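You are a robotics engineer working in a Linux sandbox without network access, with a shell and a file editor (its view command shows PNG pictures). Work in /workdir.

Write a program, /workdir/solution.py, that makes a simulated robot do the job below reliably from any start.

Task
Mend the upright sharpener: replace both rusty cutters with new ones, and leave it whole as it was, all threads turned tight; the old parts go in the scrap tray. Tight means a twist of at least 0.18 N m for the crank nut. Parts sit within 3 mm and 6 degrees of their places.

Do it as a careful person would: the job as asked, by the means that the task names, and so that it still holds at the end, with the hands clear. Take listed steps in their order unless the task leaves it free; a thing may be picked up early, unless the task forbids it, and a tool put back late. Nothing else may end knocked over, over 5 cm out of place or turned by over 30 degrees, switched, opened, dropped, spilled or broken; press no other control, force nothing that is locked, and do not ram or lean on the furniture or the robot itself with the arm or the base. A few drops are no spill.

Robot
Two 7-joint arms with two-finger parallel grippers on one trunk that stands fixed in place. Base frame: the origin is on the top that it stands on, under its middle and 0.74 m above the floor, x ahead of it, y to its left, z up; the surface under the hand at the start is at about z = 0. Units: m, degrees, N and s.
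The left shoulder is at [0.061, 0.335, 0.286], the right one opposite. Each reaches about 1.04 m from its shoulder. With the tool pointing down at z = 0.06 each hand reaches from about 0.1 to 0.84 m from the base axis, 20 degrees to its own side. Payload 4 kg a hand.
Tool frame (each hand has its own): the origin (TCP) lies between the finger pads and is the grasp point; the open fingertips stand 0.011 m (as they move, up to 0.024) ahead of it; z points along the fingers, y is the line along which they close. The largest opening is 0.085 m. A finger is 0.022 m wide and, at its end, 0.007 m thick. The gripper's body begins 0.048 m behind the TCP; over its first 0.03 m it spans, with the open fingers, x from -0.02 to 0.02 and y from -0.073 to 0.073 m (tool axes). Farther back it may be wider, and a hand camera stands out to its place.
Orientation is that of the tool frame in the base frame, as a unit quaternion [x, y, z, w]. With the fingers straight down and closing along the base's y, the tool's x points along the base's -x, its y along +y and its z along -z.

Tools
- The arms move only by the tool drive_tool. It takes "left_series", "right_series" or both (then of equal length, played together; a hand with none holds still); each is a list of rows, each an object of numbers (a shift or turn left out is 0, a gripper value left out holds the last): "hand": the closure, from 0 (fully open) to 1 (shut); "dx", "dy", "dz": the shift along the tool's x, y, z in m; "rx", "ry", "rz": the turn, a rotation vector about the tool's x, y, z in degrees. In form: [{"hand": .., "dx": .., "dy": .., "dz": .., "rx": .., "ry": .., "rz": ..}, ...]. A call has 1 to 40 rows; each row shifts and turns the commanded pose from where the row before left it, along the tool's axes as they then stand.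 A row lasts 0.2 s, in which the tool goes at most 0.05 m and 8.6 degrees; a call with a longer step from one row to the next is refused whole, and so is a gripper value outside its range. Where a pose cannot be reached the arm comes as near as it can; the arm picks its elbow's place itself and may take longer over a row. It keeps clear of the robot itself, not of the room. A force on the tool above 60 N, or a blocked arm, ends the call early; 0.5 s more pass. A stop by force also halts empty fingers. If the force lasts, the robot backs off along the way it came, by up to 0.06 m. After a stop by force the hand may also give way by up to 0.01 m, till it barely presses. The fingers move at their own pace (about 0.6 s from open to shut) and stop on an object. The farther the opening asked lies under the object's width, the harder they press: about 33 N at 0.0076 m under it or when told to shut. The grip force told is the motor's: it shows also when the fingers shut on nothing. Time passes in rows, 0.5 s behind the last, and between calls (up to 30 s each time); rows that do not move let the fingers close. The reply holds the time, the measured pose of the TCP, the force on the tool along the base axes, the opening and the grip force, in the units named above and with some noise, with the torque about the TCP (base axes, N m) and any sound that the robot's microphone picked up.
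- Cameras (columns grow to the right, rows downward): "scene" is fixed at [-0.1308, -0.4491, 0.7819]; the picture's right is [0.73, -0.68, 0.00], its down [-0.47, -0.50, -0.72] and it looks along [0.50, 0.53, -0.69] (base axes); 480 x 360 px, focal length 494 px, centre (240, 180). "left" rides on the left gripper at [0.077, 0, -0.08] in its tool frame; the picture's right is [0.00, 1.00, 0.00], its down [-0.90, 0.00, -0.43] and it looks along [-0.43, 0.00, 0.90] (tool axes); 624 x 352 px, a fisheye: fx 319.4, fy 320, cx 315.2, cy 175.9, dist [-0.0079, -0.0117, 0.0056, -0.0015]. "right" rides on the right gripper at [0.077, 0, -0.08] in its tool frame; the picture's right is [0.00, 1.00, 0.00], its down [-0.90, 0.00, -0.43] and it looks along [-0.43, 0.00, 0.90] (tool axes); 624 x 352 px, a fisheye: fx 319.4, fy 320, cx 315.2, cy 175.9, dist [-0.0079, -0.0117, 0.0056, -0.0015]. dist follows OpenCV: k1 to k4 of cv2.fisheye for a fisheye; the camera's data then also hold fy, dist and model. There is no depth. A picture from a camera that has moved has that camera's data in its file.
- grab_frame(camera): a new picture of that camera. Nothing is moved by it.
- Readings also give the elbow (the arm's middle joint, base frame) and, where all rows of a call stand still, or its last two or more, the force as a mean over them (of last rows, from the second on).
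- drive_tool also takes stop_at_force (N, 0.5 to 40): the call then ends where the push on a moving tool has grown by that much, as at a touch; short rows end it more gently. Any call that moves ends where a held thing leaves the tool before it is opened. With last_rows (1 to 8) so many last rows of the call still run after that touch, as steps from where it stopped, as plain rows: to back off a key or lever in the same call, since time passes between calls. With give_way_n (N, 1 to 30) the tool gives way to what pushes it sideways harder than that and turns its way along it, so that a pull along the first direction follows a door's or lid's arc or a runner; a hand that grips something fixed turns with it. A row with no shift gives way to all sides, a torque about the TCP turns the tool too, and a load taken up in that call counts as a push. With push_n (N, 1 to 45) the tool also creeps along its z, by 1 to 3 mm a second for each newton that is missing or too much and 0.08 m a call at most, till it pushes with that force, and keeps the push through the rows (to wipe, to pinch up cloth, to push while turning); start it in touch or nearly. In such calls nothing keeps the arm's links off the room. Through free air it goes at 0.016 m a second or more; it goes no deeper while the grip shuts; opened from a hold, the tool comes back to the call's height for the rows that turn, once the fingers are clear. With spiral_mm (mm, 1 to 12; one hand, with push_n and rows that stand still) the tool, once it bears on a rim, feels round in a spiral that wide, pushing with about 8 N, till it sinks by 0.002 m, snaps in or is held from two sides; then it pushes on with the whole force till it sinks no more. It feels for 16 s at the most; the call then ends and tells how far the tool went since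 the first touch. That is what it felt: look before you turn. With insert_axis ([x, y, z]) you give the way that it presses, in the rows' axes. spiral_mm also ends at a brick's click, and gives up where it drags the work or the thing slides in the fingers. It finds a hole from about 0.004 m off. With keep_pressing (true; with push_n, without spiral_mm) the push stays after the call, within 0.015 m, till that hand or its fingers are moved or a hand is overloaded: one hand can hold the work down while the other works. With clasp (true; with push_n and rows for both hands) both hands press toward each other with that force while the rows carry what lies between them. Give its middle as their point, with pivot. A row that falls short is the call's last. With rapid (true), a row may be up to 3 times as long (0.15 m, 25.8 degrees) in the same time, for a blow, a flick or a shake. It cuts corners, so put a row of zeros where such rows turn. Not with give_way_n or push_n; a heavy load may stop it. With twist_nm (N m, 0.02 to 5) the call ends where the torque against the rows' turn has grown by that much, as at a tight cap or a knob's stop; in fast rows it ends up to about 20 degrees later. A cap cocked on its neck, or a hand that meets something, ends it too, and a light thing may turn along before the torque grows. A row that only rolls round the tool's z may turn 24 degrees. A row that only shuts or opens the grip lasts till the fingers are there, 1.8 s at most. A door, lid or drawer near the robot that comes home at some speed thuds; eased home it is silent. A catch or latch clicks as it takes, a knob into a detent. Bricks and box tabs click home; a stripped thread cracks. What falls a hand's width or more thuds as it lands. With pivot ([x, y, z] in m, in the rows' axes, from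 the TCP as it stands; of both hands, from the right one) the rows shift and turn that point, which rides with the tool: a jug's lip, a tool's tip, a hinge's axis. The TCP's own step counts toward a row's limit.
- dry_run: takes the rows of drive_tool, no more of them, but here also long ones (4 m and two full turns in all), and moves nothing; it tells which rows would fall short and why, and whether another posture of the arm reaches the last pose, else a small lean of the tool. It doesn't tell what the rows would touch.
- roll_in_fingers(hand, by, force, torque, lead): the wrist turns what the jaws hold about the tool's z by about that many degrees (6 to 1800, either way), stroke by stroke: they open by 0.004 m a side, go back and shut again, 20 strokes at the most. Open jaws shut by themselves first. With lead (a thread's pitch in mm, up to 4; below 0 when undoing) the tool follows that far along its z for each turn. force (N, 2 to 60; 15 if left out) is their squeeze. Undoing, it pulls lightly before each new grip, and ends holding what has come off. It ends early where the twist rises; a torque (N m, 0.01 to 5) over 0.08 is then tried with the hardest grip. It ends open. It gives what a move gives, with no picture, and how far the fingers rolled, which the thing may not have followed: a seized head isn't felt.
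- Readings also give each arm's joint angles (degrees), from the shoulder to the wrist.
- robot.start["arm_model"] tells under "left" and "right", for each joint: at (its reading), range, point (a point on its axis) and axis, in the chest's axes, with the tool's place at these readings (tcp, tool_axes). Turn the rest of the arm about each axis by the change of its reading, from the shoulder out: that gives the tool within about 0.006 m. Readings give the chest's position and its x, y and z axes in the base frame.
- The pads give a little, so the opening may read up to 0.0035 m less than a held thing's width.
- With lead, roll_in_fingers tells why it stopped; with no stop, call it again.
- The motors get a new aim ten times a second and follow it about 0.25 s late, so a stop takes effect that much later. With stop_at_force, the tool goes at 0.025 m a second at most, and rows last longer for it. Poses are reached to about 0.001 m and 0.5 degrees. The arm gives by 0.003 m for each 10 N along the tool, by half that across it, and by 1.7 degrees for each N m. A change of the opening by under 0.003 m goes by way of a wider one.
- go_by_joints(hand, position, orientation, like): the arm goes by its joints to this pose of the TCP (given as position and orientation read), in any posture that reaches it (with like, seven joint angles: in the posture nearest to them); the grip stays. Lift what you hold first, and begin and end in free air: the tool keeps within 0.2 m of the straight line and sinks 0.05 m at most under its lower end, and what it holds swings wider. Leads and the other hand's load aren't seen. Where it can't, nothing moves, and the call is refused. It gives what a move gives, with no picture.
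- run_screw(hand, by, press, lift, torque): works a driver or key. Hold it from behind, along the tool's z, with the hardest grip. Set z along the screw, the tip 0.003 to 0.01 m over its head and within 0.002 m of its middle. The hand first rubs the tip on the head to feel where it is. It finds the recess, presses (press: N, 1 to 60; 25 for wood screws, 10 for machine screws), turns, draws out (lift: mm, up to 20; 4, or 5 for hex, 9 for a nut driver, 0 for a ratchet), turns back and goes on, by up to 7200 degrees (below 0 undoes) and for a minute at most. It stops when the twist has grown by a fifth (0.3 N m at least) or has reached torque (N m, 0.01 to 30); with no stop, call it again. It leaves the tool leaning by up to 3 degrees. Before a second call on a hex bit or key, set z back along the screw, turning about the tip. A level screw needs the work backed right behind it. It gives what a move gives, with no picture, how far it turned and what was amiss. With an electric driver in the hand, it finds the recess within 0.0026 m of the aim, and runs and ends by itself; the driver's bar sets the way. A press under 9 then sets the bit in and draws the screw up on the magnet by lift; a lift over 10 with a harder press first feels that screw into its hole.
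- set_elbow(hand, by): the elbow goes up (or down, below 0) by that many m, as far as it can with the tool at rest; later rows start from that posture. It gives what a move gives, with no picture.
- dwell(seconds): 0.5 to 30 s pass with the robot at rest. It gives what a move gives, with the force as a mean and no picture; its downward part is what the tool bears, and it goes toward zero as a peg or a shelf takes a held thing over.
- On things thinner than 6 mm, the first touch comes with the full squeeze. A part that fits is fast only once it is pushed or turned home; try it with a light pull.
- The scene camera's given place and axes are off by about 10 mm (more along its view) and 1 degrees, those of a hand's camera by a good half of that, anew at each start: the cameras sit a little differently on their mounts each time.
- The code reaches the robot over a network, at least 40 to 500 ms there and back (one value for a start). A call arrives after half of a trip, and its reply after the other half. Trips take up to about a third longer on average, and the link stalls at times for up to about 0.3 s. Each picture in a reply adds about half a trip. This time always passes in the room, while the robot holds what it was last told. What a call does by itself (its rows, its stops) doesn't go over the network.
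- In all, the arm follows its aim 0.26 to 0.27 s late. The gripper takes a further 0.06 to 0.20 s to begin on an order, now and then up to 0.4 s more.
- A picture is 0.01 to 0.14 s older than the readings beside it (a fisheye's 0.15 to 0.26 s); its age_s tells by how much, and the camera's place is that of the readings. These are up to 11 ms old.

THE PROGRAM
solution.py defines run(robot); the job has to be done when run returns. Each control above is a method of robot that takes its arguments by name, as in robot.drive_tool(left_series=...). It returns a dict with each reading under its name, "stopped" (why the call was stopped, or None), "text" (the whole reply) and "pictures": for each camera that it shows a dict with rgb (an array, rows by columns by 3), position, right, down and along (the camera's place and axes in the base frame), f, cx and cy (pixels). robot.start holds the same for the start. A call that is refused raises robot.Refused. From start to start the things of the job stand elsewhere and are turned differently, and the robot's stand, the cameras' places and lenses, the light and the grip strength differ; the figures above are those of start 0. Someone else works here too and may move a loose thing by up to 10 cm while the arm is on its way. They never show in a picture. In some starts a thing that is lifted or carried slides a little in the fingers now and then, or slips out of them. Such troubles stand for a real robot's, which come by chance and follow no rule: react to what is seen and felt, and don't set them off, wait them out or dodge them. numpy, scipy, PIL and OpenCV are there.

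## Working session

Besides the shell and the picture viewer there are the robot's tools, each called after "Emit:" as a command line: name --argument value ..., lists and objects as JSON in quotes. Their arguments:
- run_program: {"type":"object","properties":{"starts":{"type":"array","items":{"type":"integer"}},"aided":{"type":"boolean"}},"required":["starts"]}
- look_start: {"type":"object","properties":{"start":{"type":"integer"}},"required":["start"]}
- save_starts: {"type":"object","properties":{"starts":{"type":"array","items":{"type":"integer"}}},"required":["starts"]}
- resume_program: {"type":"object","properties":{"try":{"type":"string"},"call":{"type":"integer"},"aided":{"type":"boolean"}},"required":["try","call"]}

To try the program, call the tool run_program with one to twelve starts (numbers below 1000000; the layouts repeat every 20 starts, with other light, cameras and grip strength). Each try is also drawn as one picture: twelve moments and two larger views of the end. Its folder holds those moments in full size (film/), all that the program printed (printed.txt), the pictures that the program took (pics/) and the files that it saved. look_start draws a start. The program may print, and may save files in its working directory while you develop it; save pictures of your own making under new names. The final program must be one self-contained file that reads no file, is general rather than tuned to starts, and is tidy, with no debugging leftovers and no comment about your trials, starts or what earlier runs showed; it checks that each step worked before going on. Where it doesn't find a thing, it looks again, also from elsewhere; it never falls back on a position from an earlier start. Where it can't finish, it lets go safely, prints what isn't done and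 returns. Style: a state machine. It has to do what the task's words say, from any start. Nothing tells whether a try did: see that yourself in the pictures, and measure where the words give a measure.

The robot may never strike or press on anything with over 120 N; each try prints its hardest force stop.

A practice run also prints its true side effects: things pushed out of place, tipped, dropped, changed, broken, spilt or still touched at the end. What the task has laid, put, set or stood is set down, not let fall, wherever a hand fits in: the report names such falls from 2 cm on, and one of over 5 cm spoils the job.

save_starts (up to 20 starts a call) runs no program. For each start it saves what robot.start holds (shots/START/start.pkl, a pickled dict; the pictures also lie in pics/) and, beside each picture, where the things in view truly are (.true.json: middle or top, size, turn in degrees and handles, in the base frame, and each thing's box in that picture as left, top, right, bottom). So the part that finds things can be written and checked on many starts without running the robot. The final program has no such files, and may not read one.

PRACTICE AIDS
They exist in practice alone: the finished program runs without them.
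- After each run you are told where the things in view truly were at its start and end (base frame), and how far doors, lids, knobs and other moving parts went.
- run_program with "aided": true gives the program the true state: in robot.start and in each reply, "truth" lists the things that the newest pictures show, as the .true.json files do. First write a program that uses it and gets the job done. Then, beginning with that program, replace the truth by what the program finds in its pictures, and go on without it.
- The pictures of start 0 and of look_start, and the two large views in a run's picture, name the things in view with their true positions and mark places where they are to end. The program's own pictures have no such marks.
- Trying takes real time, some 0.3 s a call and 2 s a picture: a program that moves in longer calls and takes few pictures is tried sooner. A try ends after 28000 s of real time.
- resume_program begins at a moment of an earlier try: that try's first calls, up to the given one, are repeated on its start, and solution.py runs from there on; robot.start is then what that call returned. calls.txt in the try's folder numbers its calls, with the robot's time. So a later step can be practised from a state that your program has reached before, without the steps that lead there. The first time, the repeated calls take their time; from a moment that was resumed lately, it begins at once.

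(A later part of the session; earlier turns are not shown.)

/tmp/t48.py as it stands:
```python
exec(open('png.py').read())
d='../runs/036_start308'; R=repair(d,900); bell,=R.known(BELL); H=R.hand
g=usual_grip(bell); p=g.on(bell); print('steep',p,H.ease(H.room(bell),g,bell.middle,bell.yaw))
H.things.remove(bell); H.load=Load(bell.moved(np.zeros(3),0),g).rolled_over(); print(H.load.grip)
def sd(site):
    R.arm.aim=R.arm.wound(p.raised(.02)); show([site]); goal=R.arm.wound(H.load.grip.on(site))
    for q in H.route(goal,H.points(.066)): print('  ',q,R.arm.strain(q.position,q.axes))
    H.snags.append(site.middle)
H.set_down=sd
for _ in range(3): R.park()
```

```bash
cd /workdir/dev; cat p2_picture.py p3_shapes.py
```

```text
# ---------------------------------------------------------------- pictures

HIDDEN, TABLE, GREY, BLACK, RED, BROWN, YELLOW, OTHER = range(8)
CAMERA_IN_TOOL, TCP_IN_CAMERA = np.array([0.077, 0.0, -0.08]), np.array([0.0, 0.035, 0.105])


def disc(radius):
    return cv2.getStructuringElement(cv2.MORPH_ELLIPSE, (2 * radius + 1, 2 * radius + 1))


def blur(image, sigma):
    return cv2.GaussianBlur(image, (0, 0), sigma)


def gradient(image, sigma):
    """The image gradient as complex numbers."""
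    smooth = blur(image, sigma)
    return (cv2.Sobel(smooth, cv2.CV_32F, 1, 0) + 1j * cv2.Sobel(smooth, cv2.CV_32F, 0, 1)) / 8


def blobs(mask):
    """Each connected region of the mask, as a mask, the largest first."""
    _, index, stats, _ = cv2.connectedComponentsWithStats(mask.astype(np.uint8), connectivity=4)
    for i in np.argsort(-stats[1:, cv2.CC_STAT_AREA]) + 1:
        yield index == i


class Picture:
    """A fisheye picture of the hand camera, with each pixel's material and its edges.

    `mount` is shared by all pictures and corrects the camera's stated pose: a shift, then a
    rotation vector, both in the camera's axes.
    """

    def __init__(self, shot, opening, mount):
        self.shot, self.mount = shot, mount
        self.stated_axes = Rotation.from_matrix(np.array([shot["right"], shot["down"], shot["along"]]).T).as_matrix()
        self.rgb = np.asarray(shot["rgb"], np.float32)
        self.shade = np.log(self.rgb + 12)
        self.visible = self.clear_of_fingers(opening)
        self.smooth = self.smooth_surfaces()
        self.material = self.sort_materials()
        self.edge_maps = {}

    @property
    def position(self):
        return self.shot["position"] + self.stated_axes @ self.mount[:3]

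    @property
    def axes(self):
        return self.stated_axes @ Rotation.from_rotvec(self.mount[3:]).as_matrix()

    def project(self, points):
        """Pixels of base-frame points, as column + 1j * row."""
        x, y, z = np.moveaxis((points - self.position) @ self.axes, -1, 0)
        radius = np.hypot(x, y) + 1e-9
        angle = np.arctan2(radius, z)
        scale = angle * np.polyval([*self.shot["dist"][::-1], 1.0], np.minimum(angle, 1.3) ** 2) / radius
        return self.shot["cx"] + self.shot["f"] * x * scale + 1j * (self.shot["cy"] + self.shot["fy"] * y * scale)

    def sample(self, image, pixels):
        """The nearest values of an image; zero outside it."""
        column, row = np.rint(pixels.real).astype(int), np.rint(pixels.imag).astype(int)
        height, width = image.shape
        inside = (column >= 0) & (column < width) & (row >= 0) & (row < height)
        return image[np.clip(row, 0, height - 1), np.clip(column, 0, width - 1)] * inside

    def interpolate(self, image, pixels):
        return cv2.remap(image, pixels.real.astype(np.float32), pixels.imag.astype(np.float32), cv2.INTER_LINEAR)

    def edges_at(self, pixels, sigma):
        """Edge strength up to about 1, whatever the contrast; its phase is twice the edge's normal."""
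        sigma = max(0.8, round(sigma * 2) / 2)
        if sigma not in self.edge_maps:
            slope = gradient(self.shade, sigma) * sigma
            around = blur((np.abs(slope) ** 2).mean(axis=2), 2.5 * sigma)
            field = (slope ** 2).mean(axis=2) / (2.5 * around + 0.02 ** 2)
            self.edge_maps[sigma] = np.dstack([field.real, field.imag]).astype(np.float32)
        return self.interpolate(self.edge_maps[sigma], pixels) @ np.array([1, 1j], np.complex64)

    @cached_property
    def steel(self):
        """Near 1 on grey surfaces with a fine pattern, such as a new cutter's teeth."""
        grey = self.shade.mean(axis=2)
        pattern = np.minimum(np.abs(blur(grey, 0.6) - blur(grey, 1.3)) / 0.03, 1)
        coloured = cv2.dilate(((self.material > BLACK) | ~self.visible).astype(np.uint8), disc(2))
        return blur(pattern * (1 - coloured), 1.2)

    @cached_property
    def redness(self):
        red, green, _ = cv2.split(blur(self.rgb, 0.7))
        return (red - green) / (red + green + 30)

    def material_at(self, points):
        return self.sample(self.material, self.project(points))

    def masked(self, solids):
        """The same picture, with all that these convex solids cover counted as hidden."""
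        covered = np.zeros(self.visible.shape, np.uint8)
        for pixels in map(self.project, solids):
            cv2.fillConvexPoly(covered, cv2.convexHull(np.int32(np.c_[pixels.real, pixels.imag])), 1)
        picture = copy.copy(self)
        picture.visible = self.visible & (covered == 0)
        picture.material = self.material * picture.visible
        return picture

    def patterned(self):
        """The same picture, with all plain surfaces counted as table: a part stands out even on its own colour."""
        picture = copy.copy(self)
        plain = cv2.morphologyEx((self.smooth & self.visible).astype(np.uint8), cv2.MORPH_OPEN, disc(3))
        picture.material = np.where(plain, TABLE, self.material)
        return picture

    def clear_of_fingers(self, opening):
        row, column = np.indices(self.rgb.shape[:2])
        side = np.abs(column - self.project(self.shot["position"] + self.stated_axes @ TCP_IN_CAMERA).real)
        pad = opening * 1250
        fingers = (row > 203 + pad * 0.12) & (side > pad - 20 - 0.1 * (row - 203)) & (side < pad + 45 + 0.4 * (row - 203))
        links = (row > 262 + 0.4 * np.maximum(side - pad - 105, 0)) & (side > pad - 20)
        return ~(fingers | links | (row > 330) | (np.hypot(column - self.shot["cx"], row - self.shot["cy"]) > 330))

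    def smooth_surfaces(self):
        grey = self.shade.mean(axis=2)
        slope = gradient(grey, 0.9)
        rough = blur(np.abs(slope - gradient(grey, 2.0)), 1.0)
        return self.visible & (rough < 0.008) & (np.abs(slope) < 0.03)

    def sort_materials(self):
        colour = blur(self.rgb, 0.8) + 4
        dull = (colour.min(axis=2) > 0.6 * colour.max(axis=2)) & (colour.max(axis=2) > 50)
        widest = next(blobs(cv2.erode((self.smooth & dull).astype(np.uint8), disc(3))), self.visible)
        colour /= np.median(colour[widest], axis=0)
        hue, saturation, value = cv2.split(cv2.cvtColor(colour, cv2.COLOR_RGB2HSV))
        material = np.full(hue.shape, OTHER, np.uint8)
        material[saturation < 0.24] = GREY
        material[(saturation >= 0.24) & ((hue < 13) | (hue > 340))] = RED
        material[(saturation >= 0.24) & (hue >= 13) & (hue < 36)] = BROWN
        material[(saturation >= 0.24) & (hue >= 36) & (hue < 70)] = YELLOW
        material[(saturation < 0.4) & (value < 0.5)] = BLACK
        plain = self.smooth & (saturation < 0.14) & (value > 0.4) & (value < 1.5)
        for region in blobs(cv2.morphologyEx(plain.astype(np.uint8), cv2.MORPH_OPEN, disc(2))):
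            if region.sum() < 500:
                break
            if np.median(value[region]) < 1.15:
                material[region] = TABLE
        return material * self.visible
# ---------------------------------------------------------------- shapes, and finding them by their edges

CIRCLE = np.exp(2j * np.pi * np.arange(24) / 24)


def lift(xy, z):
    return np.stack(np.broadcast_arrays(xy.real, xy.imag, z), axis=-1)


class Prism:
    """A convex upright prism, in millimetres. With no height it is just a line on a surface."""

    def __init__(self, corners, low, high, weight=1.0):
        self.corners, self.low, self.high = np.array(corners) / 1000, low / 1000, high / 1000
        self.weight = weight
        self.outward = -1j * np.exp(1j * np.angle(np.roll(self.corners, -1) - self.corners))
        self.normals = np.vstack([lift(self.outward, 0), UP, -UP])
        self.limits = np.r_[(self.corners * self.outward.conj()).real, self.high, -self.low]
        self.vertices = np.vstack([lift(self.corners, self.low), lift(self.corners, self.high)])

    def edges(self, eye):
        """Both ends of the rims' segments and of the silhouette's sides."""
        here, after = self.corners, np.roll(self.corners, -1)
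        facing = ((complex(*eye[:2]) - here) * self.outward.conj()).real > 0
        grazed = here[facing != np.roll(facing, 1)]
        return (np.vstack([lift(here, self.low), lift(here, self.high), lift(grazed, self.low)]),
                np.vstack([lift(after, self.low), lift(after, self.high), lift(grazed, self.high)]))

    def hides(self, points, eye):
        room = self.limits - 0.0003 - points @ self.normals.T
        rate = (eye - points) @ self.normals.T + 1e-12
        enter = np.where(rate < 0, room / rate, 0).max(axis=1)
        leave = np.where(rate > 0, room / rate, 1).min(axis=1)
        return enter < leave


def cylinder(radius, low, high, at=0, weight=1.0):
    return Prism(at + radius * CIRCLE, low, high, weight)


def box(length, width, low, high, at=0):
    corners = np.array([complex(x * length, y * width) for x, y in ((1, 1), (-1, 1), (-1, -1), (1, -1))])
    return Prism(at + corners / 2, low, high)


def outline(shape, eye, count=160):
    """Points spread over the edges that the eye sees, with their tangents."""
    edges = [prism.edges(eye) for prism in shape]
    starts, ends = (np.vstack(part) for part in zip(*edges))
    weights = np.concatenate([np.full(len(e[0]), prism.weight) for e, prism in zip(edges, shape)])
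    run = np.r_[0, np.cumsum(np.linalg.norm(ends - starts, axis=1) * weights)]
    along = (np.arange(count) + 0.5) / count * run[-1]
    i = np.searchsorted(run, along) - 1
    points = starts[i] + ((along - run[i]) / (run[i + 1] - run[i]))[:, None] * (ends - starts)[i]
    seen = ~np.any([prism.hides(points, eye) for prism in shape], axis=0)
    return points[seen], unit(ends - starts)[i][seen]


def edge_agreement(shape, pictures, origin, axes, shifts, softness, turns=np.eye(3)[None]):
    """How well the pictures' edges bear out the shape after each shift, and turn about the origin: 0 to about 1."""
    total, weight = np.zeros(len(shifts)), 1e-9
    for picture in pictures:
        points, tangents = outline(shape, axes.T @ (picture.position - origin))
        points = origin + points @ axes.T
        pixels = picture.project(points)
        direction = picture.project(points + 0.001 * tangents @ axes.T) - pixels
        slide = np.array([picture.project(points + 0.001 * axis) - pixels for axis in np.eye(3)]) * 1000
        keep = picture.sample(picture.visible, pixels)
        if keep.sum() < 0.3 * len(keep) or not keep.any():
            continue
        scale = picture.shot["f"] / np.linalg.norm(points.mean(axis=0) - picture.position)
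        swung = ((turns - np.eye(3)) @ (points - origin).T * slide).sum(axis=1)
        found = picture.edges_at((pixels + swung)[:, keep] + shifts @ slide[:, keep], softness * scale)
        length = np.abs(direction[keep]) + 1e-9
        total -= (found @ (direction[keep].conj() ** 2 / length)).real
        weight += length.sum()
    return total / weight


def shifts_within(reach, step, rise):
    ticks = np.arange(-round(reach / step), round(reach / step) + 1) * step
    grid = (ticks[:, None] + 1j * ticks).ravel()
    return lift(grid[np.abs(grid) <= reach + step, None], five_steps(rise)).reshape(-1, 3)


def five_steps(limit):
    return np.unique(np.linspace(-limit, limit, 5))


def match(agreement, origin, axes, reach, softness, swing=0.0, rise=0.0, tilt=0.0):
    """Slide, turn, raise and tilt a pose by so much till `agreement` is highest. Returns (that value, origin, axes)."""
    coarse = max(softness, reach / 25, rise / 4)
    for span, step, share in ((reach, coarse, 1), (2 * coarse, coarse / 2, 1 / 4), (coarse / 2, 0.00015, 1 / 12)):
        shifts = shifts_within(span, step, share * rise)
        for axis, limit in [("z", swing)] + [("x", tilt), ("y", tilt)] * bool(tilt):
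            tried = [turn(axis, angle) @ axes for angle in five_steps(share * limit)]
            scores = np.array([agreement(origin, pose, shifts, max(softness, step)) for pose in tried])
            i, k = np.unravel_index(scores.argmax(), scores.shape)
            origin, axes = origin + shifts[k], tried[i]
    return scores[i, k], origin, axes
```

```bash
cd /workdir/dev; cat p4_bench.py; cat png.py fuzz.py x5.py
```

```text
# ---------------------------------------------------------------- the things of the job

TRAY_FLOOR = 0.004
NUT_HOME = 0.131        # the height of the nut's top when it is tight
SPINDLE_TIP = 0.133
PIN_OFFSET = 0.0175
SEATED, PLAUSIBLE, CONVINCING, CERTAIN = 0.14, 0.2, 0.33, 0.45  # scores of a fit; a seat leaves less room for chance
SCREWS = np.array([(x * 0.0461, y * 0.0362, 0.011) for x in (1, -1) for y in (1, -1)])
ALL_ROUND, IN_LINE, CROSSWISE = range(-180, 180, 15), (0, 180), (-90, 90)
NEARLY_IN_LINE, NEARLY_CROSSWISE = (-160, -20, 20, 160), (-110, -70, 70, 110)     # for what is round there, or slim


@dataclass
class Hold:
    """Where the pads may close on a thing, in its own frame and in millimetres, and at which yaws of the hand."""
    point: tuple
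    width: float
    yaws: tuple = (0,)


@dataclass(eq=False)
class Rest:
    """A way for a thing to lie. At yaw 0 it is spun about its bore, tipped toward +x, then leant about x."""
    holds: list                 # from above, the best first
    period: float = 360         # degrees after which it looks the same; 0 if round
    angles: tuple = (0, 0, 0)   # spin, tip, lean
    roll_over: Hold = None      # by which the wrist swings it on
    look_alike: tuple = (0,)    # turns that its footprint does not tell apart

    @cached_property
    def axes(self):
        return turn("zyx", self.angles)


@dataclass(eq=False)
class Kind:
    """A sort of thing. Its shape lies about the middle of its main body, z along the bore."""
    name: str
    shape: list
    materials: tuple
    radius: float
    height: float
    rests: list                 # upright, then on its side, then any other way
    softness: float = 0.0006    # of its edges
    seat: float = 0.0           # height of its middle in the sharpener
    decoy: float = 0.0          # how much its bare seat looks like it
    hollow: Prism = None
    black_core: Prism = None

    @property
    def solids(self):
        return [prism for prism in self.shape if prism.high > prism.low]


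NEW_CUTTER = Kind(
    "new cutter", [cylinder(8.3, -21, 21), cylinder(2.7, 21, 21, weight=2)], (GREY, BLACK), 0.0087, 0.042,
    [Rest([Hold((0, 0, 14.5), 17.4, ALL_ROUND)], 0),
     Rest([*(Hold((0, 0, z), 17.4, IN_LINE) for z in (0, -10, 10)), Hold((0, 0, 0), 42, CROSSWISE),
           *(Hold((0, 0, z), 17.4, NEARLY_IN_LINE) for z in (0, -10, 10))], 180, (0, 90, 0), Hold((0, 0, 4), 17.4))],
    softness=0.001, seat=0.061, decoy=0.12)
RUSTY_CUTTER = replace(NEW_CUTTER, name="rusty cutter", materials=(BROWN, RED, BLACK), decoy=0.04)
NUT = Kind(
    "crank nut", [cylinder(15.7, -5, 7.5), cylinder(6, 7.5, 7.5, weight=2),
                  cylinder(10, -7.5, -5, weight=0.5), cylinder(7, -7.5, -7.5, weight=1.5)], (YELLOW, BROWN), 0.0157, 0.015,
    [Rest([Hold((0, 0, 4.7), 31.4, ALL_ROUND)], 0),
     Rest([Hold((0, 0, 1), 31.4, IN_LINE), Hold((0, 0, 0), 15, CROSSWISE), Hold((0, 0, 0), 15, NEARLY_CROSSWISE)],
          360, (0, 90, 0), Hold((0, 0, 8.5), 31.4)),
     Rest([Hold((0, 0, -2), 31.4, ALL_ROUND)], 0, (0, 180, 0), Hold((-2, 0, 0), 31.4))],
    seat=0.1235)
KNOB, SHANK = Hold((58, 0, 14), 15, ALL_ROUND), Hold((31, 0, -4.4), 4.4, CROSSWISE)
CRANK = Kind(
    "crank", [cylinder(11.4, -7, 7.5), cylinder(5.7, 7.5, 7.5), cylinder(5.7, -7, -7),
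              box(57, 12, -6.6, -2.2, at=36.5), cylinder(7.4, -2.2, 24, at=58)], (GREY, BLACK), 0.0115, 0.014,
    [Rest([Hold((0, 0, 4.5), 23, IN_LINE + NEARLY_IN_LINE), KNOB]),
     *(Rest([replace(KNOB, yaws=IN_LINE), SHANK, Hold((0, 0, 0), 14.5, CROSSWISE), Hold((58, 0, 8.7), 30.6, CROSSWISE),
             replace(SHANK, yaws=NEARLY_CROSSWISE), replace(KNOB, yaws=NEARLY_IN_LINE)], 360, (spin, 90, lean), KNOB)
       for spin, lean in ((90, -4), (-90, 4))),
     Rest([Hold((0, 0, 0), 23, CROSSWISE + NEARLY_CROSSWISE), replace(SHANK, width=12),
           Hold((58, 0, 4), 15, CROSSWISE + NEARLY_CROSSWISE)], 360, (90, 180, 15), Hold((27, 0, 6), 77)),
     Rest([Hold((0, 0, 0), 23, IN_LINE), Hold((0, 0, 0), 14.5, CROSSWISE)],
          360, (0, 90, 0), Hold((0, 0, 8.7), 23), (-20, 0, 20))],
    seat=0.109, black_core=cylinder(4, 5, 20, at=58))
CRANK_ARM = replace(CRANK, shape=CRANK.shape[3:])
BELL = Kind(
    "bell housing", [cylinder(33, -34, 23), cylinder(11.5, 23, 34), cylinder(6, 34, 34)], (RED,), 0.033, 0.068,
    [Rest([Hold((0, 0, 19.7), 66, ALL_ROUND), Hold((0, 0, 35), 23, ALL_ROUND)], 0),
     Rest([*(Hold((0, 0, z), 66, IN_LINE) for z in (0, -18, 12)), Hold((-24, 0, -5.5), 57, CROSSWISE)],
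          360, (0, 90, 0), Hold((0, 0, 0), 66), IN_LINE + CROSSWISE),
     *(Rest([Hold((0, 0, -18), 66, yaws)], 360, (0, tip, 0), Hold((0, 0, -10), 66), IN_LINE + CROSSWISE)
       for tip, yaws in ((153, IN_LINE + NEARLY_IN_LINE), (180, ALL_ROUND)))],
    seat=0.068)
FLAT = [Rest([], 180)]
TRAY = Kind("scrap tray", [box(148, 108, -14, 14)], (YELLOW, BROWN), 0.054, 0.028, FLAT, softness=0.0015,
            hollow=box(134, 94, -14, -10))
BOARD = Kind("cutter board", [box(110, 50, -6, 6), cylinder(2, 6, 18, at=25), cylinder(2, 6, 18, at=-25)],
             (BROWN, YELLOW), 0.025, 0.012, FLAT, softness=0.001)
STAND = Kind("sharpener", [box(110, 90, 2, 11), cylinder(33, 11, 40, weight=0.3), cylinder(6, 40, 133, weight=0.3)],
             (RED,), 0.045, 0.0, FLAT, softness=0.0012)


def steel_agreement(pictures, origin, axes, shifts, _softness):
    """How much more steel the pictures show on a lying new cutter than just around it; its edges are faint."""
    along, across = np.meshgrid(np.linspace(-1, 1, 21), np.linspace(-1, 1, 9))
    rim = (np.abs(along) == 1) | (np.abs(across) == 1)
    total = np.zeros(len(shifts))
    for picture in pictures:
        sideways = unit(np.cross(axes[:, 2], picture.position - origin))
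        for margin, sign in ((-0.001, 1.0), (0.004, -1.0)):
            points = (origin + np.outer(along[rim] * (NEW_CUTTER.height / 2 + margin), axes[:, 2])
                      + np.outer(across[rim] * (NEW_CUTTER.radius + margin), sideways))
            total += sign * picture.interpolate(picture.steel, picture.project(points + shifts[:, None])).mean(axis=1)
    return total / max(len(pictures), 1)


@dataclass(eq=False)
class Thing:
    kind: Kind
    middle: np.ndarray
    axes: np.ndarray
    score: float = 1.0

    @property
    def rest(self):
        return max(self.kind.rests, key=lambda rest: rest.axes[2] @ self.axes[2])

    @property
    def upright(self):
        return self.rest is self.kind.rests[0]

    @property
    def yaw(self):
        return bearing(self.axes @ self.rest.axes[0])

    @property
    def centre(self):
        return np.vstack(self.solids()).mean(axis=0)

    @property
    def depth(self):
        """How far its lowest point lies under its middle."""
        return self.middle[2] - np.vstack(self.solids())[:, 2].min()

    def moved(self, middle, yaw):
        return Thing(self.kind, middle, turn("z", yaw - self.yaw) @ self.axes)

    def settled(self):
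        """As it comes to rest on a level floor under its lowest point."""
        level = replace(self, axes=turn("z", self.yaw) @ self.rest.axes)
        return replace(level, middle=self.middle + (level.depth - self.depth) * UP)

    def place(self, points):
        return self.middle + points @ self.axes.T

    def solids(self):
        return [self.place(prism.vertices) for prism in self.kind.solids]

    def gap_to(self, other):
        return np.linalg.norm(np.vstack(self.solids())[:, None] - np.vstack(other.solids()), axis=2).min()

    def covers(self, points):
        """Whether any of the points lies in it or under it."""
        return any(prism.hides((points - self.middle) @ self.axes, self.axes[2] * 100).any() for prism in self.kind.solids)

    def shows_core(self, picture):
        """Whether the camera can see most of its black core, which lies in its last solid, past the others."""
        eye = (picture.position - self.middle) @ self.axes
        return np.any([prism.hides(self.kind.black_core.vertices, eye) for prism in self.kind.solids[:-1]], axis=0).mean() < 0.5

    def fill(self, pictures):
        """How much of its black core, or else its top, shows in the right material; steel sides mirror other colours."""
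        if self.kind.black_core and any(map(self.shows_core, pictures)):
            spots, materials, enough = self.place(self.kind.black_core.vertices), (BLACK,), 0.6
        else:
            tops = [solid[np.argsort(solid[:, 2])[len(solid) // 2:]] for solid in self.solids()]
            spots, materials, enough = np.vstack([0.7 * top + 0.3 * top.mean(axis=0) for top in tops]), self.kind.materials, 1
        seen = np.array([picture.material_at(spots) for picture in pictures])
        return min(np.isin(seen, materials).sum() / max(np.sum(seen != HIDDEN), len(spots) / 2) / enough, 1.0)

    def fitted(self, pictures, reach, swing=0.0, **freedom):
        """The same thing where the pictures show it best; the limits are those of `match`."""
        by_surface = self.kind is NEW_CUTTER and not self.upright
        agreement = partial(steel_agreement, pictures) if by_surface else partial(edge_agreement, self.kind.shape, pictures)
        score, middle, axes = match(agreement, self.middle, self.axes, reach, self.kind.softness,
                                    swing if self.rest.period else 0.0, **freedom)
        thing = Thing(self.kind, middle, axes)
        thing.score = score if by_surface else score * thing.fill(pictures)
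        return thing


def best_views(pictures, point):
    """The five nearest pictures that show the point."""
    showing = [picture for picture in pictures if picture.material_at(point) != HIDDEN]
    return sorted(showing, key=lambda picture: np.linalg.norm(picture.position - point))[:5]


def slant(cutter, pictures, end):
    """How far the lines on one end (+1 or -1) of a lying cutter slant: flutes do, gear teeth don't."""
    along, across = np.meshgrid(end * 0.016 + np.arange(-12, 13) * 0.0004, np.arange(-18, 19) * 0.0004)
    axis = cutter.axes[:, 2]
    offsets = np.dstack([along, across, np.sqrt(0.008 ** 2 - across ** 2)]) @ np.array([axis, np.cross(UP, axis), UP])
    values = []
    for picture in pictures:
        slope = gradient(picture.interpolate(picture.shade.mean(axis=2), picture.project(cutter.middle + offsets)), 1.2)[:, 6:-6]
        values.append((slope ** 2).imag.sum() / ((np.abs(slope) ** 2).sum() + 1e-9))
    return float(np.median(values))


# ---------------------------------------------------------------- a plan of the bench

CELL, TALLEST = 0.003, 0.28
PLAN_CORNER = np.array([-0.06, -0.72])
PLAN = lift(np.add.outer(np.arange(270), 1j * np.arange(420)) * CELL + complex(*PLAN_CORNER), 0)
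WORK_AREA = (np.abs(PLAN[..., 0] - 0.35) < 0.23) & (np.abs(PLAN[..., 1] + 0.085) < 0.465)
WIDER_AREA = (np.abs(PLAN[..., 0] - 0.35) < 0.38) & (np.abs(PLAN[..., 1] + 0.07) < 0.55)


def cells(points):
    return np.rint((points[..., :2] - PLAN_CORNER) / CELL).clip(0, np.array(PLAN.shape[:2]) - 1).astype(np.int32)


def cells_near(point, reach):
    return np.linalg.norm(PLAN - at_height(point, 0), axis=2) < reach


def widened(mask, by):
    return cv2.dilate(mask.astype(np.uint8), disc(round(by / CELL))) > 0


def footprint(solid):
    mask = np.zeros(PLAN.shape[:2], np.uint8)
    return cv2.fillConvexPoly(mask, cv2.convexHull(cells(solid)[:, ::-1].copy()), 1) > 0


def heights_of(things):
    """The plan with the height of each thing over its footprint."""
    heights = np.zeros(PLAN.shape[:2], np.float32)
    for thing in things:
        layer = np.max([footprint(solid) * solid[:, 2].max() for solid in thing.solids()], axis=0)
        if thing.kind.hollow:
            layer[footprint(thing.place(thing.kind.hollow.vertices))] = TRAY_FLOOR
        np.maximum(heights, layer, out=heights)
    return heights


def likely_cells(pictures, materials, height):
    """For each cell, how well the views agree that one of the materials is there at that height."""
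    seen = np.array([picture.material_at(PLAN + height * UP) for picture in pictures])
    votes = np.isin(seen, materials).sum(axis=0) - 2.0 * (seen == TABLE).sum(axis=0)
    return np.clip(votes / np.maximum((seen != HIDDEN).sum(axis=0), 3), 0, 1).astype(np.float32)


def stencil(thing):
    """A filter that answers to the thing's footprint with something else around it."""
    mask = heights_of([replace(thing, middle=PLAN[45, 45] + UP)])[:91, :91] > 0
    inner, near, far = (widened(mask, by).astype(np.float32) for by in (0, 0.006, 0.015))
    return inner / inner.sum() - 0.8 * (far - near) / (far - near).sum()


def guesses(model, likely, weight, count):
    """Things like the model where the likely cells have their footprint, the likeliest first."""
    poses = [model.moved(model.middle, yaw) for yaw in range(0, model.rest.period or 1, 15)]
    answers = np.array([cv2.filter2D(likely, -1, stencil(pose)) * weight for pose in poses])
    for _ in range(count):
        pose, i, k = np.unravel_index(answers.argmax(), answers.shape)
        if answers[pose, i, k] < 0.15:
            return
        answers[:, cells_near(PLAN[i, k], 2 * model.kind.radius)] = 0
        yield replace(poses[pose], middle=PLAN[i, k] + model.middle)


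def covered_cells(pictures, things):
    """Where something other than these things keeps the table from being seen."""
    seen = np.array([picture.material_at(PLAN) for picture in pictures])
    bare = (seen == TABLE).sum(axis=0) >= np.maximum(0.25 * (seen != HIDDEN).sum(axis=0), 1)
    known = widened(heights_of(things) > 0, 0.012)
    return cv2.morphologyEx((~bare & ~known).astype(np.uint8), cv2.MORPH_OPEN, disc(2))


def too_wide_for(kind, pictures, things):
    """The cells under unknown things that are much wider than this kind."""
    return cv2.morphologyEx(covered_cells(pictures, things), cv2.MORPH_OPEN, disc(round(kind.radius / CELL) + 6))


def clutter(pictures, things):
    """Guessed heights of all that is not one of these things: the wider, the higher.

    A very wide thing may be a card that leans back, high right up to its ends. A wall may stand behind the table.
    """
    covered = covered_cells(pictures, things)
    closed = cv2.morphologyEx(covered, cv2.MORPH_CLOSE, disc(6))
    inside = CELL * cv2.distanceTransform(closed, cv2.DIST_L2, 5)
    card = closed * widened(inside > 0.09, 0.14)
    run = np.cumsum(card, axis=0, dtype=np.float32)
    behind_front = CELL * cv2.dilate(run - np.maximum.accumulate(run * (card == 0)), np.ones((1, 17)))
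    heights = covered * np.minimum(0.03 + 2 * np.maximum(inside, card * behind_front), TALLEST)
    heights[np.nonzero(covered == 0)[0].max(initial=0):] = 1.0
    return heights


def best_apart(things, count):
    chosen = []
    for thing in sorted(things, key=lambda thing: -thing.score):
        if all(flat_distance(thing.middle, other.middle) > 1.9 * thing.kind.radius for other in chosen):
            chosen.append(thing)
    return chosen[:count]


def search(kind, count, pictures, others, area, foreign):
    """The `count` best fits of this kind in the area: beside or on the other things, and off the foreign cells."""
    def add(things, where):
        found.extend(thing for thing in things if where[tuple(cells(thing.centre))] and thing.middle[2] > thing.depth - 0.004)

    def add_resting(floor, where, views, tries):
        for rest in kind.rests:
            depth = Thing(kind, np.zeros(3), rest.axes).depth
            model = Thing(kind, (floor + depth) * UP, rest.axes)
            likely = likely_cells(views, kind.materials, floor + (1.7 * depth if model.upright else min(depth, kind.radius)))
            likely *= where if floor == TRAY_FLOOR else ~widened(foreign, 0.003)
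            add((guess.moved(guess.middle, guess.yaw + by).fitted(best_views(pictures, guess.middle), 0.004 + kind.radius / 5, 10)
                 for guess in guesses(model, likely, where, tries) for by in rest.look_alike), where)

    def unsure():
        return kind.seat and sum(thing.score > CERTAIN for thing in best_apart(found, count)) < count

    area = area & (heights_of(others) < 0.03)
    apart = area & ~widened(heights_of([thing for thing in others if thing.kind.materials[0] in kind.materials]) > 0, 0.006)
    floors = heights_of([thing for thing in others if not thing.kind.seat])
    tall = [solid for thing in others for solid in thing.solids() if solid[:, 2].max() > 0.03]
    pictures, found = [picture.masked(tall) for picture in pictures], []
    add_resting(0.0, apart, pictures, 2 + 3 * count)
    for floor in (TRAY_FLOOR, BOARD.height) if unsure() else ():
        add_resting(floor, area & (np.abs(floors - floor) < 0.002), [picture.patterned() for picture in pictures], 1 + count)
    if unsure():
        add([propped_up(thing, pictures) for thing in sorted(found, key=lambda thing: -thing.score)[:12]], apart)
    return best_apart(found, count)


def propped_up(thing, pictures):
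    """The thing fitted at any height and tilt, as when it leans on another; that freedom costs some score."""
    views, chance = best_views(pictures, thing.middle), np.random.default_rng(0)
    thing = replace(thing, middle=thing.middle + 0.006 * UP)
    for spread in 0.75 ** np.arange(10):
        turns = Rotation.from_rotvec(spread * chance.normal(size=(1500, 3)) * (0.4, 0.4, 0.2)).as_matrix()
        shifts = spread * chance.normal(size=(1500, 3)) * (0.005, 0.005, 0.008)
        shifts += (turns - np.eye(3)) @ (thing.middle - thing.centre)
        best = edge_agreement(thing.kind.shape, views, thing.middle, thing.axes, shifts, 0.0006 + 0.002 * spread, turns).argmax()
        thing = replace(thing, middle=thing.middle + shifts[best], axes=turns[best] @ thing.axes)
    thing = thing.fitted(views, 0.001)
    return replace(thing, score=0.85 * thing.score)


def sharpener_guesses(pictures):
    """Red plates with something red high over their middle."""
    tall = blur(likely_cells(pictures, STAND.materials, BELL.seat), 4)
    plate = likely_cells(pictures, STAND.materials, SCREWS[0, 2])
    return guesses(Thing(STAND, np.zeros(3), np.eye(3)), plate, WORK_AREA * tall, 3)


class Room:
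    """For each height, how far each cell is from the nearest thing that reaches up to it."""
    STOREY = 0.002

    def __init__(self, heights):
        self.gaps = CELL * np.array([cv2.distanceTransform((heights <= z).astype(np.uint8), cv2.DIST_L2, 3).clip(0, 99)
                                     for z in np.arange(0, 0.3, self.STOREY) + 0.0001])

    def clearance(self, points):
        """The least gap of each set of points."""
        index = np.concatenate([(points[..., 2:] / self.STOREY).astype(np.int32), cells(points)], axis=-1)
        return self.gaps[tuple(np.moveaxis(index.clip(0, np.array(self.gaps.shape) - 1), -1, 0))].min(axis=-1)


# ---------------------------------------------------------------- the camera's mount, from the sharpener

NUT_TOP = [cylinder(15.7, 116, 131, weight=0.5), cylinder(6, 131, 131, weight=2)]
LANDMARKS = np.vstack([SCREWS, NUT_HOME * UP, SCREWS.mean(axis=0)])
SPINDLE_MARK, PLATE_MARK = 4, 5
HEAD = [cylinder(36, 0, 94), cylinder(19, 94, 134), box(62, 24, 100, 136, at=40), box(62, 24, 100, 136, at=-40)]


def screw_pixel(picture, point):
    """The middle of the bright screw head near this point of the red plate, or None."""
    pixel = picture.project(point)
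    radius = abs(picture.project(point + 0.0036 * picture.axes[:, 0]) - pixel)
    ticks = np.linspace(-1.8, 1.8, 19)
    patch = ticks[:, None] + 1j * ticks
    ring = (np.abs(patch) > 1.35) & (np.abs(patch) < 1.7)
    for _ in range(6):
        redness = picture.interpolate(picture.redness, pixel + radius * patch)
        around = np.median(redness[ring])
        contrast = around - redness[np.abs(patch) < 1.2].min()
        if contrast < 0.08:
            return None
        weight = np.clip(((around - redness) / contrast - 0.25) / 0.35, 0, 1) * (np.abs(patch) < 1.5)
        pixel += radius * (weight * patch).sum() / weight.sum()
    return pixel if weight[ring].mean() < 0.08 and picture.sample(picture.visible, pixel) else None


def sightings(picture, stand, rough):
    """The landmarks that the picture shows, as (number, pixel)."""
    shapes = [(NUT_TOP, SPINDLE_MARK)] + [(STAND.shape[:1], PLATE_MARK)] * rough
    for shape, mark in shapes:
        score, origin, _ = match(partial(edge_agreement, shape, [picture]), stand.middle, stand.axes,
                                 *((0.022, 0.0012) if rough else (0.003, 0.0006)))
        if score > 0.22:
            yield mark, picture.project(origin + LANDMARKS[mark])
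    eye = stand.axes.T @ (picture.position - stand.middle)
    for mark, screw in enumerate([] if rough else SCREWS):
        pixel = None if any(part.hides(screw[None], eye)[0] for part in HEAD) else screw_pixel(picture, stand.place(screw))
        if pixel is not None:
            yield mark, pixel


def calibrate(pictures, mount, guess):
    """Fit the mount and the sharpener's pose to its landmarks. Returns the sharpener, or None."""
    def stand_at(values):
        return Thing(STAND, at_height(values[6:], 0), turn("z", math.degrees(values[8])))

    def misses(values):
        mount[:] = values[:6]
        points = stand_at(values).place(LANDMARKS)
        errors = np.array([picture.project(points[mark]) - pixel for picture, mark, pixel in seen])
        return np.r_[errors.real, errors.imag, (values - first) * 5]

    near = [picture for picture in pictures if flat_distance(picture.position, guess.middle) < 0.22]
    values = first = np.r_[np.zeros(6), guess.middle[:2], math.radians(guess.yaw)]
    mount[:] = 0
    for rough in (True, False, False):
        seen = [(picture, *mark) for picture in near for mark in sightings(picture, stand_at(values), rough)]
        if len(seen) < 6:
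            break
        values = least_squares(misses, values, loss="soft_l1" if rough else "cauchy", f_scale=0.5, x_scale=0.001).x
        if rough:
            mount[:] = values[:6]
            values[8] = math.radians(stand_at(values).fitted(near, 0.002, 10).yaw)
        errors = np.hypot(*misses(values)[:-9].reshape(2, -1))
    else:
        if np.sum(errors < 1.0) >= 14:
            return stand_at(values)
    mount[:] = 0
    return None
exec(open('/workdir/dev/tl.py').read())
import json
def numbers(d): return sorted(int(os.path.basename(f).split('_')[0]) for f in glob.glob(d+'/pics/*_right.json'))[1:]
def png(d,n,mount,opening=None):
    j=json.load(open(f'{d}/pics/{n:03d}_right.json')); j={k:np.array(v) if k in('position','right','down','along') else v for k,v in j.items()}
    j['rgb']=cv2.imread(f'{d}/pics/{n:03d}_right.png')[:,:,::-1].copy()
    if opening is None: opening=0 if j['position'][2]>0.32 else 0.046
    p=Picture(j,opening,mount); p.name=str(n); return p
def span(d,a,b,mount): return [png(d,n,mount) for n in numbers(d) if a<=n<=b]
def begin(d):
    R=Repair(Rb); P=[png(d,n,R.hand.mount) for n in numbers(d)[:13]]
    guess=next(sharpener_guesses(P[:8])); stand=calibrate(P,R.hand.mount,guess); stand.axes=turn("z", wrap(stand.yaw + 90, 180) - 90)
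    R.stand,R.crank_yaw=stand,-90
    R.hand.things[:]=[seat for kind in (RUSTY_CUTTER, BELL, CRANK, NUT) for seat in R.seats(kind)]
    R.take_stock(P); return R
def show(things):
    for t in things: print('   %-13s %s y%.0f r%d %.2f'%(t.kind.name,t.middle,t.yaw,t.kind.rests.index(t.rest),t.score))
exec(open('/workdir/dev/png.py').read())
D=sorted(glob.glob('/workdir/runs/033_*')+glob.glob('/workdir/runs/034_*'))
OUT=[]; Arm.aim=RIGHT_REST[0]
def case(seed):
    rng=np.random.default_rng(seed); d=D[seed%len(D)]; R=repair(d,13); H=R.hand; A=R.arm
    H.things[:]=[t for t in H.things if t.kind in (STAND,TRAY,BOARD)]
    kind=[BELL,CRANK,NUT,NEW_CUTTER][rng.integers(4)]; rest=kind.rests[rng.integers(1,len(kind.rests))]; room=H.room()
    while True:
        t=Thing(kind,np.zeros(3),turn('z',rng.uniform(0,360))@rest.axes); t.middle=at_height(R.stand.middle+rng.normal(size=3)*(.12,.2,0),t.depth)
        if room.clearance(np.vstack(t.solids())*(1,1,0))>0.004 and WIDER_AREA[tuple(cells(t.middle))] and t.middle[0]>0.03: break
    H.things.append(t); A.aim=A.wound(RIGHT_REST[0]); log=[]; S=dict(op=0.04)
    type(A).position=property(lambda s:s.aim.position); type(A).opening=property(lambda s:S['op']); type(A).force=property(lambda s:np.zeros(3))
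    def so(o): S['op']=o; return o
    A.set_opening=so; H.squeeze=lambda g,n:so(g.width); H.check_load=lambda:None; H.look=lambda:None; H.refit=lambda *a:0; H.sink=lambda *a:0
    globals()['slant']=lambda c,p,e:-e
    def move(*W,opening=None,**k):
        A.aim=W[-1]; S['op']=opening or S['op']
    A.move=move
    def touch(p,*a): A.aim=A.wound(p); return 0
    H.touch=touch; route=H.route
    def rt(goal,pts):
        r=route(goal,pts); P=[p for a,b in zip(r,r[1:]) for p in a.toward(b,.02,10)]; room=H.room()
        s=max(A.strain(p.position,p.axes) for p in P); g=min(room.clearance(p.position+pts@p.axes.T) for p in P); n=min(flat_distance(p.position,A.shoulder) for p in P)
        OUT.append(dict(d=d,things=[(t.kind.name,t.middle,t.axes) for t in H.things],aim=(A.aim.position,A.aim.yaw,A.aim.pitch),goal=(goal.position,goal.yaw,goal.pitch),pts=pts))
        b=A.wrist_bearing(goal)
        log.append('[s%.1f g%.0f n%.2f b%.0f]'%(s,1000*g,n,b) if s>1.25 or g<0.002 or n<.13 or abs(b)>100 else '.'); return r
    H.route=rt; head='%d %s %s r%d %s'%(seed,d[-3:],kind.name,kind.rests.index(rest),np.round(t.middle[:2],2))
    try: R.mount(R.seats(kind)[0],0.03); end='ok'
    except Trouble as e: end=str(e)
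    print(head,''.join(log),end,flush=True)
for seed in range(*map(int,sys.argv[1:4])): case(seed)
pickle.dump(OUT,open('/tmp/routes%s.pkl'%sys.argv[1],'wb'))

# resume: take the knowledge of an earlier try and go on with a recovery
def _find(self):
    d=DEV['dir']; K=pickle.load(open(f"{d}/k_{DEV['k']:03d}.pkl",'rb')); KINDS={k.name:k for k in (NEW_CUTTER,RUSTY_CUTTER,NUT,CRANK,BELL,TRAY,BOARD,STAND)}
    self.hand.things[:]=[Thing(KINDS[n],m,a) for n,m,a in K['things']]; self.stand=self.hand.things[0]; self.crank_yaw=DEV.get('crank',-90)
    self.hand.mount[:]=K['mount']; self.hand.clutter=K['clutter'].astype(np.float32); self.foreign=pickle.load(open(f'{d}/k_013.pkl','rb'))['clutter']>0
    raise Trouble('resumed',State[DEV['state']])
Repair.find_sharpener=_find
_run=run
def run(robot):
    class Rb:
        def __getattr__(s,n): return getattr(robot,n)
    rb=Rb(); st=pickle.load(open('/workdir/shots/0/start.pkl','rb')); rb.start={**{k:st[k] for k in ('arm_model','chest position')},**robot.start}; _run(rb)
```

```bash
cd /workdir/dev; time python3 /tmp/t48.py; cat tl.py; cat /tmp/t43.py; nproc
```

```text
steep Pose(position=array([ 0.1807, -0.1391,  0.0482]), yaw=84.99999999999999, pitch=55.0) [-inf]
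Grip(position=array([-0.0142, -0.    ,  0.0059]), yaw=0.0, pitch=-35.00000000000001, width=0.066)
   bell housing  [ 0.132 -0.516  0.033] y30 r1 1.00
   Pose(position=array([ 0.1807, -0.1391,  0.3382]), yaw=-275.0, pitch=55.0) 1.2636921705873974
   Pose(position=array([0.1807, 0.0466, 0.3424]), yaw=np.float64(-275.0), pitch=0.0) 1.3369119160458103
   Pose(position=array([ 0.4128, -0.1526,  0.3424]), yaw=np.float64(-288.75), pitch=0.0) 0.712809502382064
   Pose(position=array([ 0.4364, -0.4575,  0.3424]), yaw=np.float64(-302.5), pitch=0.0) 0.08870708871831766
   Pose(position=array([ 0.2376, -0.69  ,  0.3424]), yaw=np.float64(-316.25), pitch=0.0) 0.0
   Pose(position=array([-0.0673, -0.714 ,  0.3424]), yaw=np.float64(-330.0), pitch=0.0) 0.6216641540101955
   Pose(position=array([ 0.1197, -0.5231,  0.3279]), yaw=-330.0, pitch=-35.00000000000001) 1.0753553405480367
   Pose(position=array([ 0.1197, -0.5231,  0.1879]), yaw=-330.0, pitch=-35.00000000000001) 0.6216641540101955
   bell housing  [ 0.192 -0.036  0.033] y-60 r1 1.00
   Pose(position=array([ 0.1807, -0.1391,  0.1982]), yaw=-275.0, pitch=55.0) 0.83165774988193
   Pose(position=array([ 0.1849, -0.0237,  0.1879]), yaw=-59.999999999999986, pitch=-35.00000000000001) 0.11290276196556022
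   Pose(position=array([ 0.1849, -0.0237,  0.1879]), yaw=-59.999999999999986, pitch=-35.00000000000001) 0.11290276196556022
   bell housing  [ 0.156 -0.48   0.033] y45 r1 1.00
   Pose(position=array([ 0.1807, -0.1391,  0.3382]), yaw=-275.0, pitch=55.0) 1.2636921705873974
   Pose(position=array([0.1807, 0.0466, 0.3424]), yaw=np.float64(-275.0), pitch=0.0) 1.3369119160458103
   Pose(position=array([ 0.404 , -0.1361,  0.3424]), yaw=np.float64(-285.0), pitch=0.0) 0.6914969529677836
   Pose(position=array([ 0.4463, -0.4214,  0.3424]), yaw=np.float64(-295.0), pitch=0.0) 0.04608198988975744
   Pose(position=array([ 0.2857, -0.661 ,  0.3424]), yaw=np.float64(-305.0), pitch=0.0) 0.0
   Pose(position=array([ 0.0057, -0.7303,  0.3424]), yaw=np.float64(-315.0), pitch=0.0) 0.38305326251810734
   Pose(position=array([ 0.146 , -0.49  ,  0.3279]), yaw=-315.0, pitch=-35.00000000000001) 1.1933525152159075
   Pose(position=array([ 0.146 , -0.49  ,  0.1879]), yaw=-315.0, pitch=-35.00000000000001) 0.38305326251810734
exec(open('/workdir/dev/lib.py').read())
KINDS={k.name:k for k in (NEW_CUTTER,RUSTY_CUTTER,NUT,CRANK,BELL,TRAY,BOARD,STAND)}
st=pickle.load(open('/workdir/shots/0/start.pkl','rb'))
class Rb: start=st
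def repair(d,k):
    K=pickle.load(open(f'{d}/k_{k:03d}.pkl','rb')); R=Repair(Rb); R.hand.things[:]=[Thing(KINDS[n],m,a) for n,m,a in K['things']]
    R.stand=R.hand.things[0]; R.crank_yaw=-90; R.hand.mount[:]=K['mount']; R.hand.clutter=K['clutter'].astype(np.float32); R.foreign=None if k==13 else (pickle.load(open(f'{d}/k_013.pkl','rb'))['clutter']>0); return R
def pics(d,a,b,m): return [load(f'{d}/v_{i:03d}.pkl',m) for i in range(a,b+1)]
def truth(d,i,name): return [t for t in pickle.load(open(f'{d}/v_{i:03d}.pkl','rb'))['truth'] if t['name']==name]
def why(R,thing,grips):
    room=R.hand.room(thing)
    for g,c in grips:
        pts=hand_points(g.opening); pose=g.on(thing); over=pose.lifted_to(R.hand.travel_level(pts,pose.axes))
        P=pose.position+pts@pose.axes.T; gaps=room.clearance(P[:,None]); i=gaps.argmin()
        print('y%4d p%4d z%.3f strain %.2f %.2f gap %.1f at tool'%(g.yaw,g.pitch,pose.position[2],R.arm.strain(pose.position,pose.axes),R.arm.strain(over.position,over.axes),1000*gaps[i]),np.round(pts[i]*1000),'base',np.round(P[i],3))
def hmap(R,marks=()):
    H=np.maximum(R.hand.clutter,heights_of(R.hand.things)); im=cv2.applyColorMap((np.sqrt(H/0.27)*255).astype(np.uint8),cv2.COLORMAP_VIRIDIS)[:,:,::-1].copy()
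    for m in marks: cv2.circle(im,tuple(map(int,cells(np.array(m))[::-1])),4,(255,0,0),1)
    return im[::-1,::-1]
def crop(p,pt,half=45,sc=2):
    c=p.project(np.array(pt)); M=np.array([[sc,0,-sc*(c.real-half)],[0,sc,-sc*(c.imag-half)]])
    im=cv2.warpAffine(np.clip(255*(p.rgb/255)**0.75,0,255).astype(np.uint8),M,(2*half*sc,)*2,flags=cv2.INTER_CUBIC)
    cv2.circle(im,(half*sc,half*sc),2,(0,255,255),-1); cv2.putText(im,p.name,(2,12),0,.4,(0,255,0)); return im
def where(d,a,b,name):
    for i in range(b,a-1,-1):
        T=[t for t in truth(d,i,name) if 'centre' in t]
        if T: return T[0]
exec(open('png.py').read())
D=sorted(glob.glob('../runs/033_*')+glob.glob('../runs/034_*'),key=lambda d:int(d[-3:])%20); ims=[]
def old(covered):
    inside = CELL * cv2.distanceTransform(cv2.morphologyEx(covered, cv2.MORPH_CLOSE, disc(6)), cv2.DIST_L2, 5)
    heights = covered * np.minimum(0.03 + 2 * inside, TALLEST); heights[np.nonzero(covered == 0)[0].max(initial=0):] = 1.0; return heights
def plans(R):
    out=[]; point=at_height(R.stand.middle,0); room=R.hand.room()
    stances = [Grip(0.175 * UP, bearing(point - R.arm.shoulder) - turned, 0, 0.029) for turned in (70, 150, 230, 310)]
    stances.append(Grip(0.27 * UP - tool_axes(-50, 15) @ CAMERA_IN_TOOL, -50, 15, 0.029))
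    for stance in stances:
        out.append(next((i for i,(higher, lean) in enumerate(itertools.product((0, 0.12), (0, -LEAN, LEAN))) if R.hand.ease(room, replace(stance.raised(higher), pitch=stance.pitch + lean), point, 0)[0] > 3),None))
    for t in R.known(NEW_CUTTER):
        R.hand.tried_grips=[]; out.append(R.hand.best_grip(t).style[:2])
        if not t.upright: out.append(round(R.hand.ease(R.hand.room(t), usual_grip(t), t.middle, t.yaw)[0],1))
    return out
for d in D:
    R=repair(d,13); K=pickle.load(open(d+'/k_013.pkl','rb')); R.hand.clutter=np.minimum(R.hand.clutter,1)
    new=plans(R); keep=R.hand.clutter; R.hand.clutter=np.minimum(keep,.27); im=hmap(R).copy(); cv2.putText(im,d[-3:],(2,260),0,.6,(255,255,255)); ims.append(im)
    R.hand.clutter=old(K['covered']); o=plans(R); print(d[-3:],'same' if o==new else ('OLD',o),new)
sheet(ims[:20],4,0.75)
2
real	0m11.010s
user	0m5.695s
sys	0m3.308s
```

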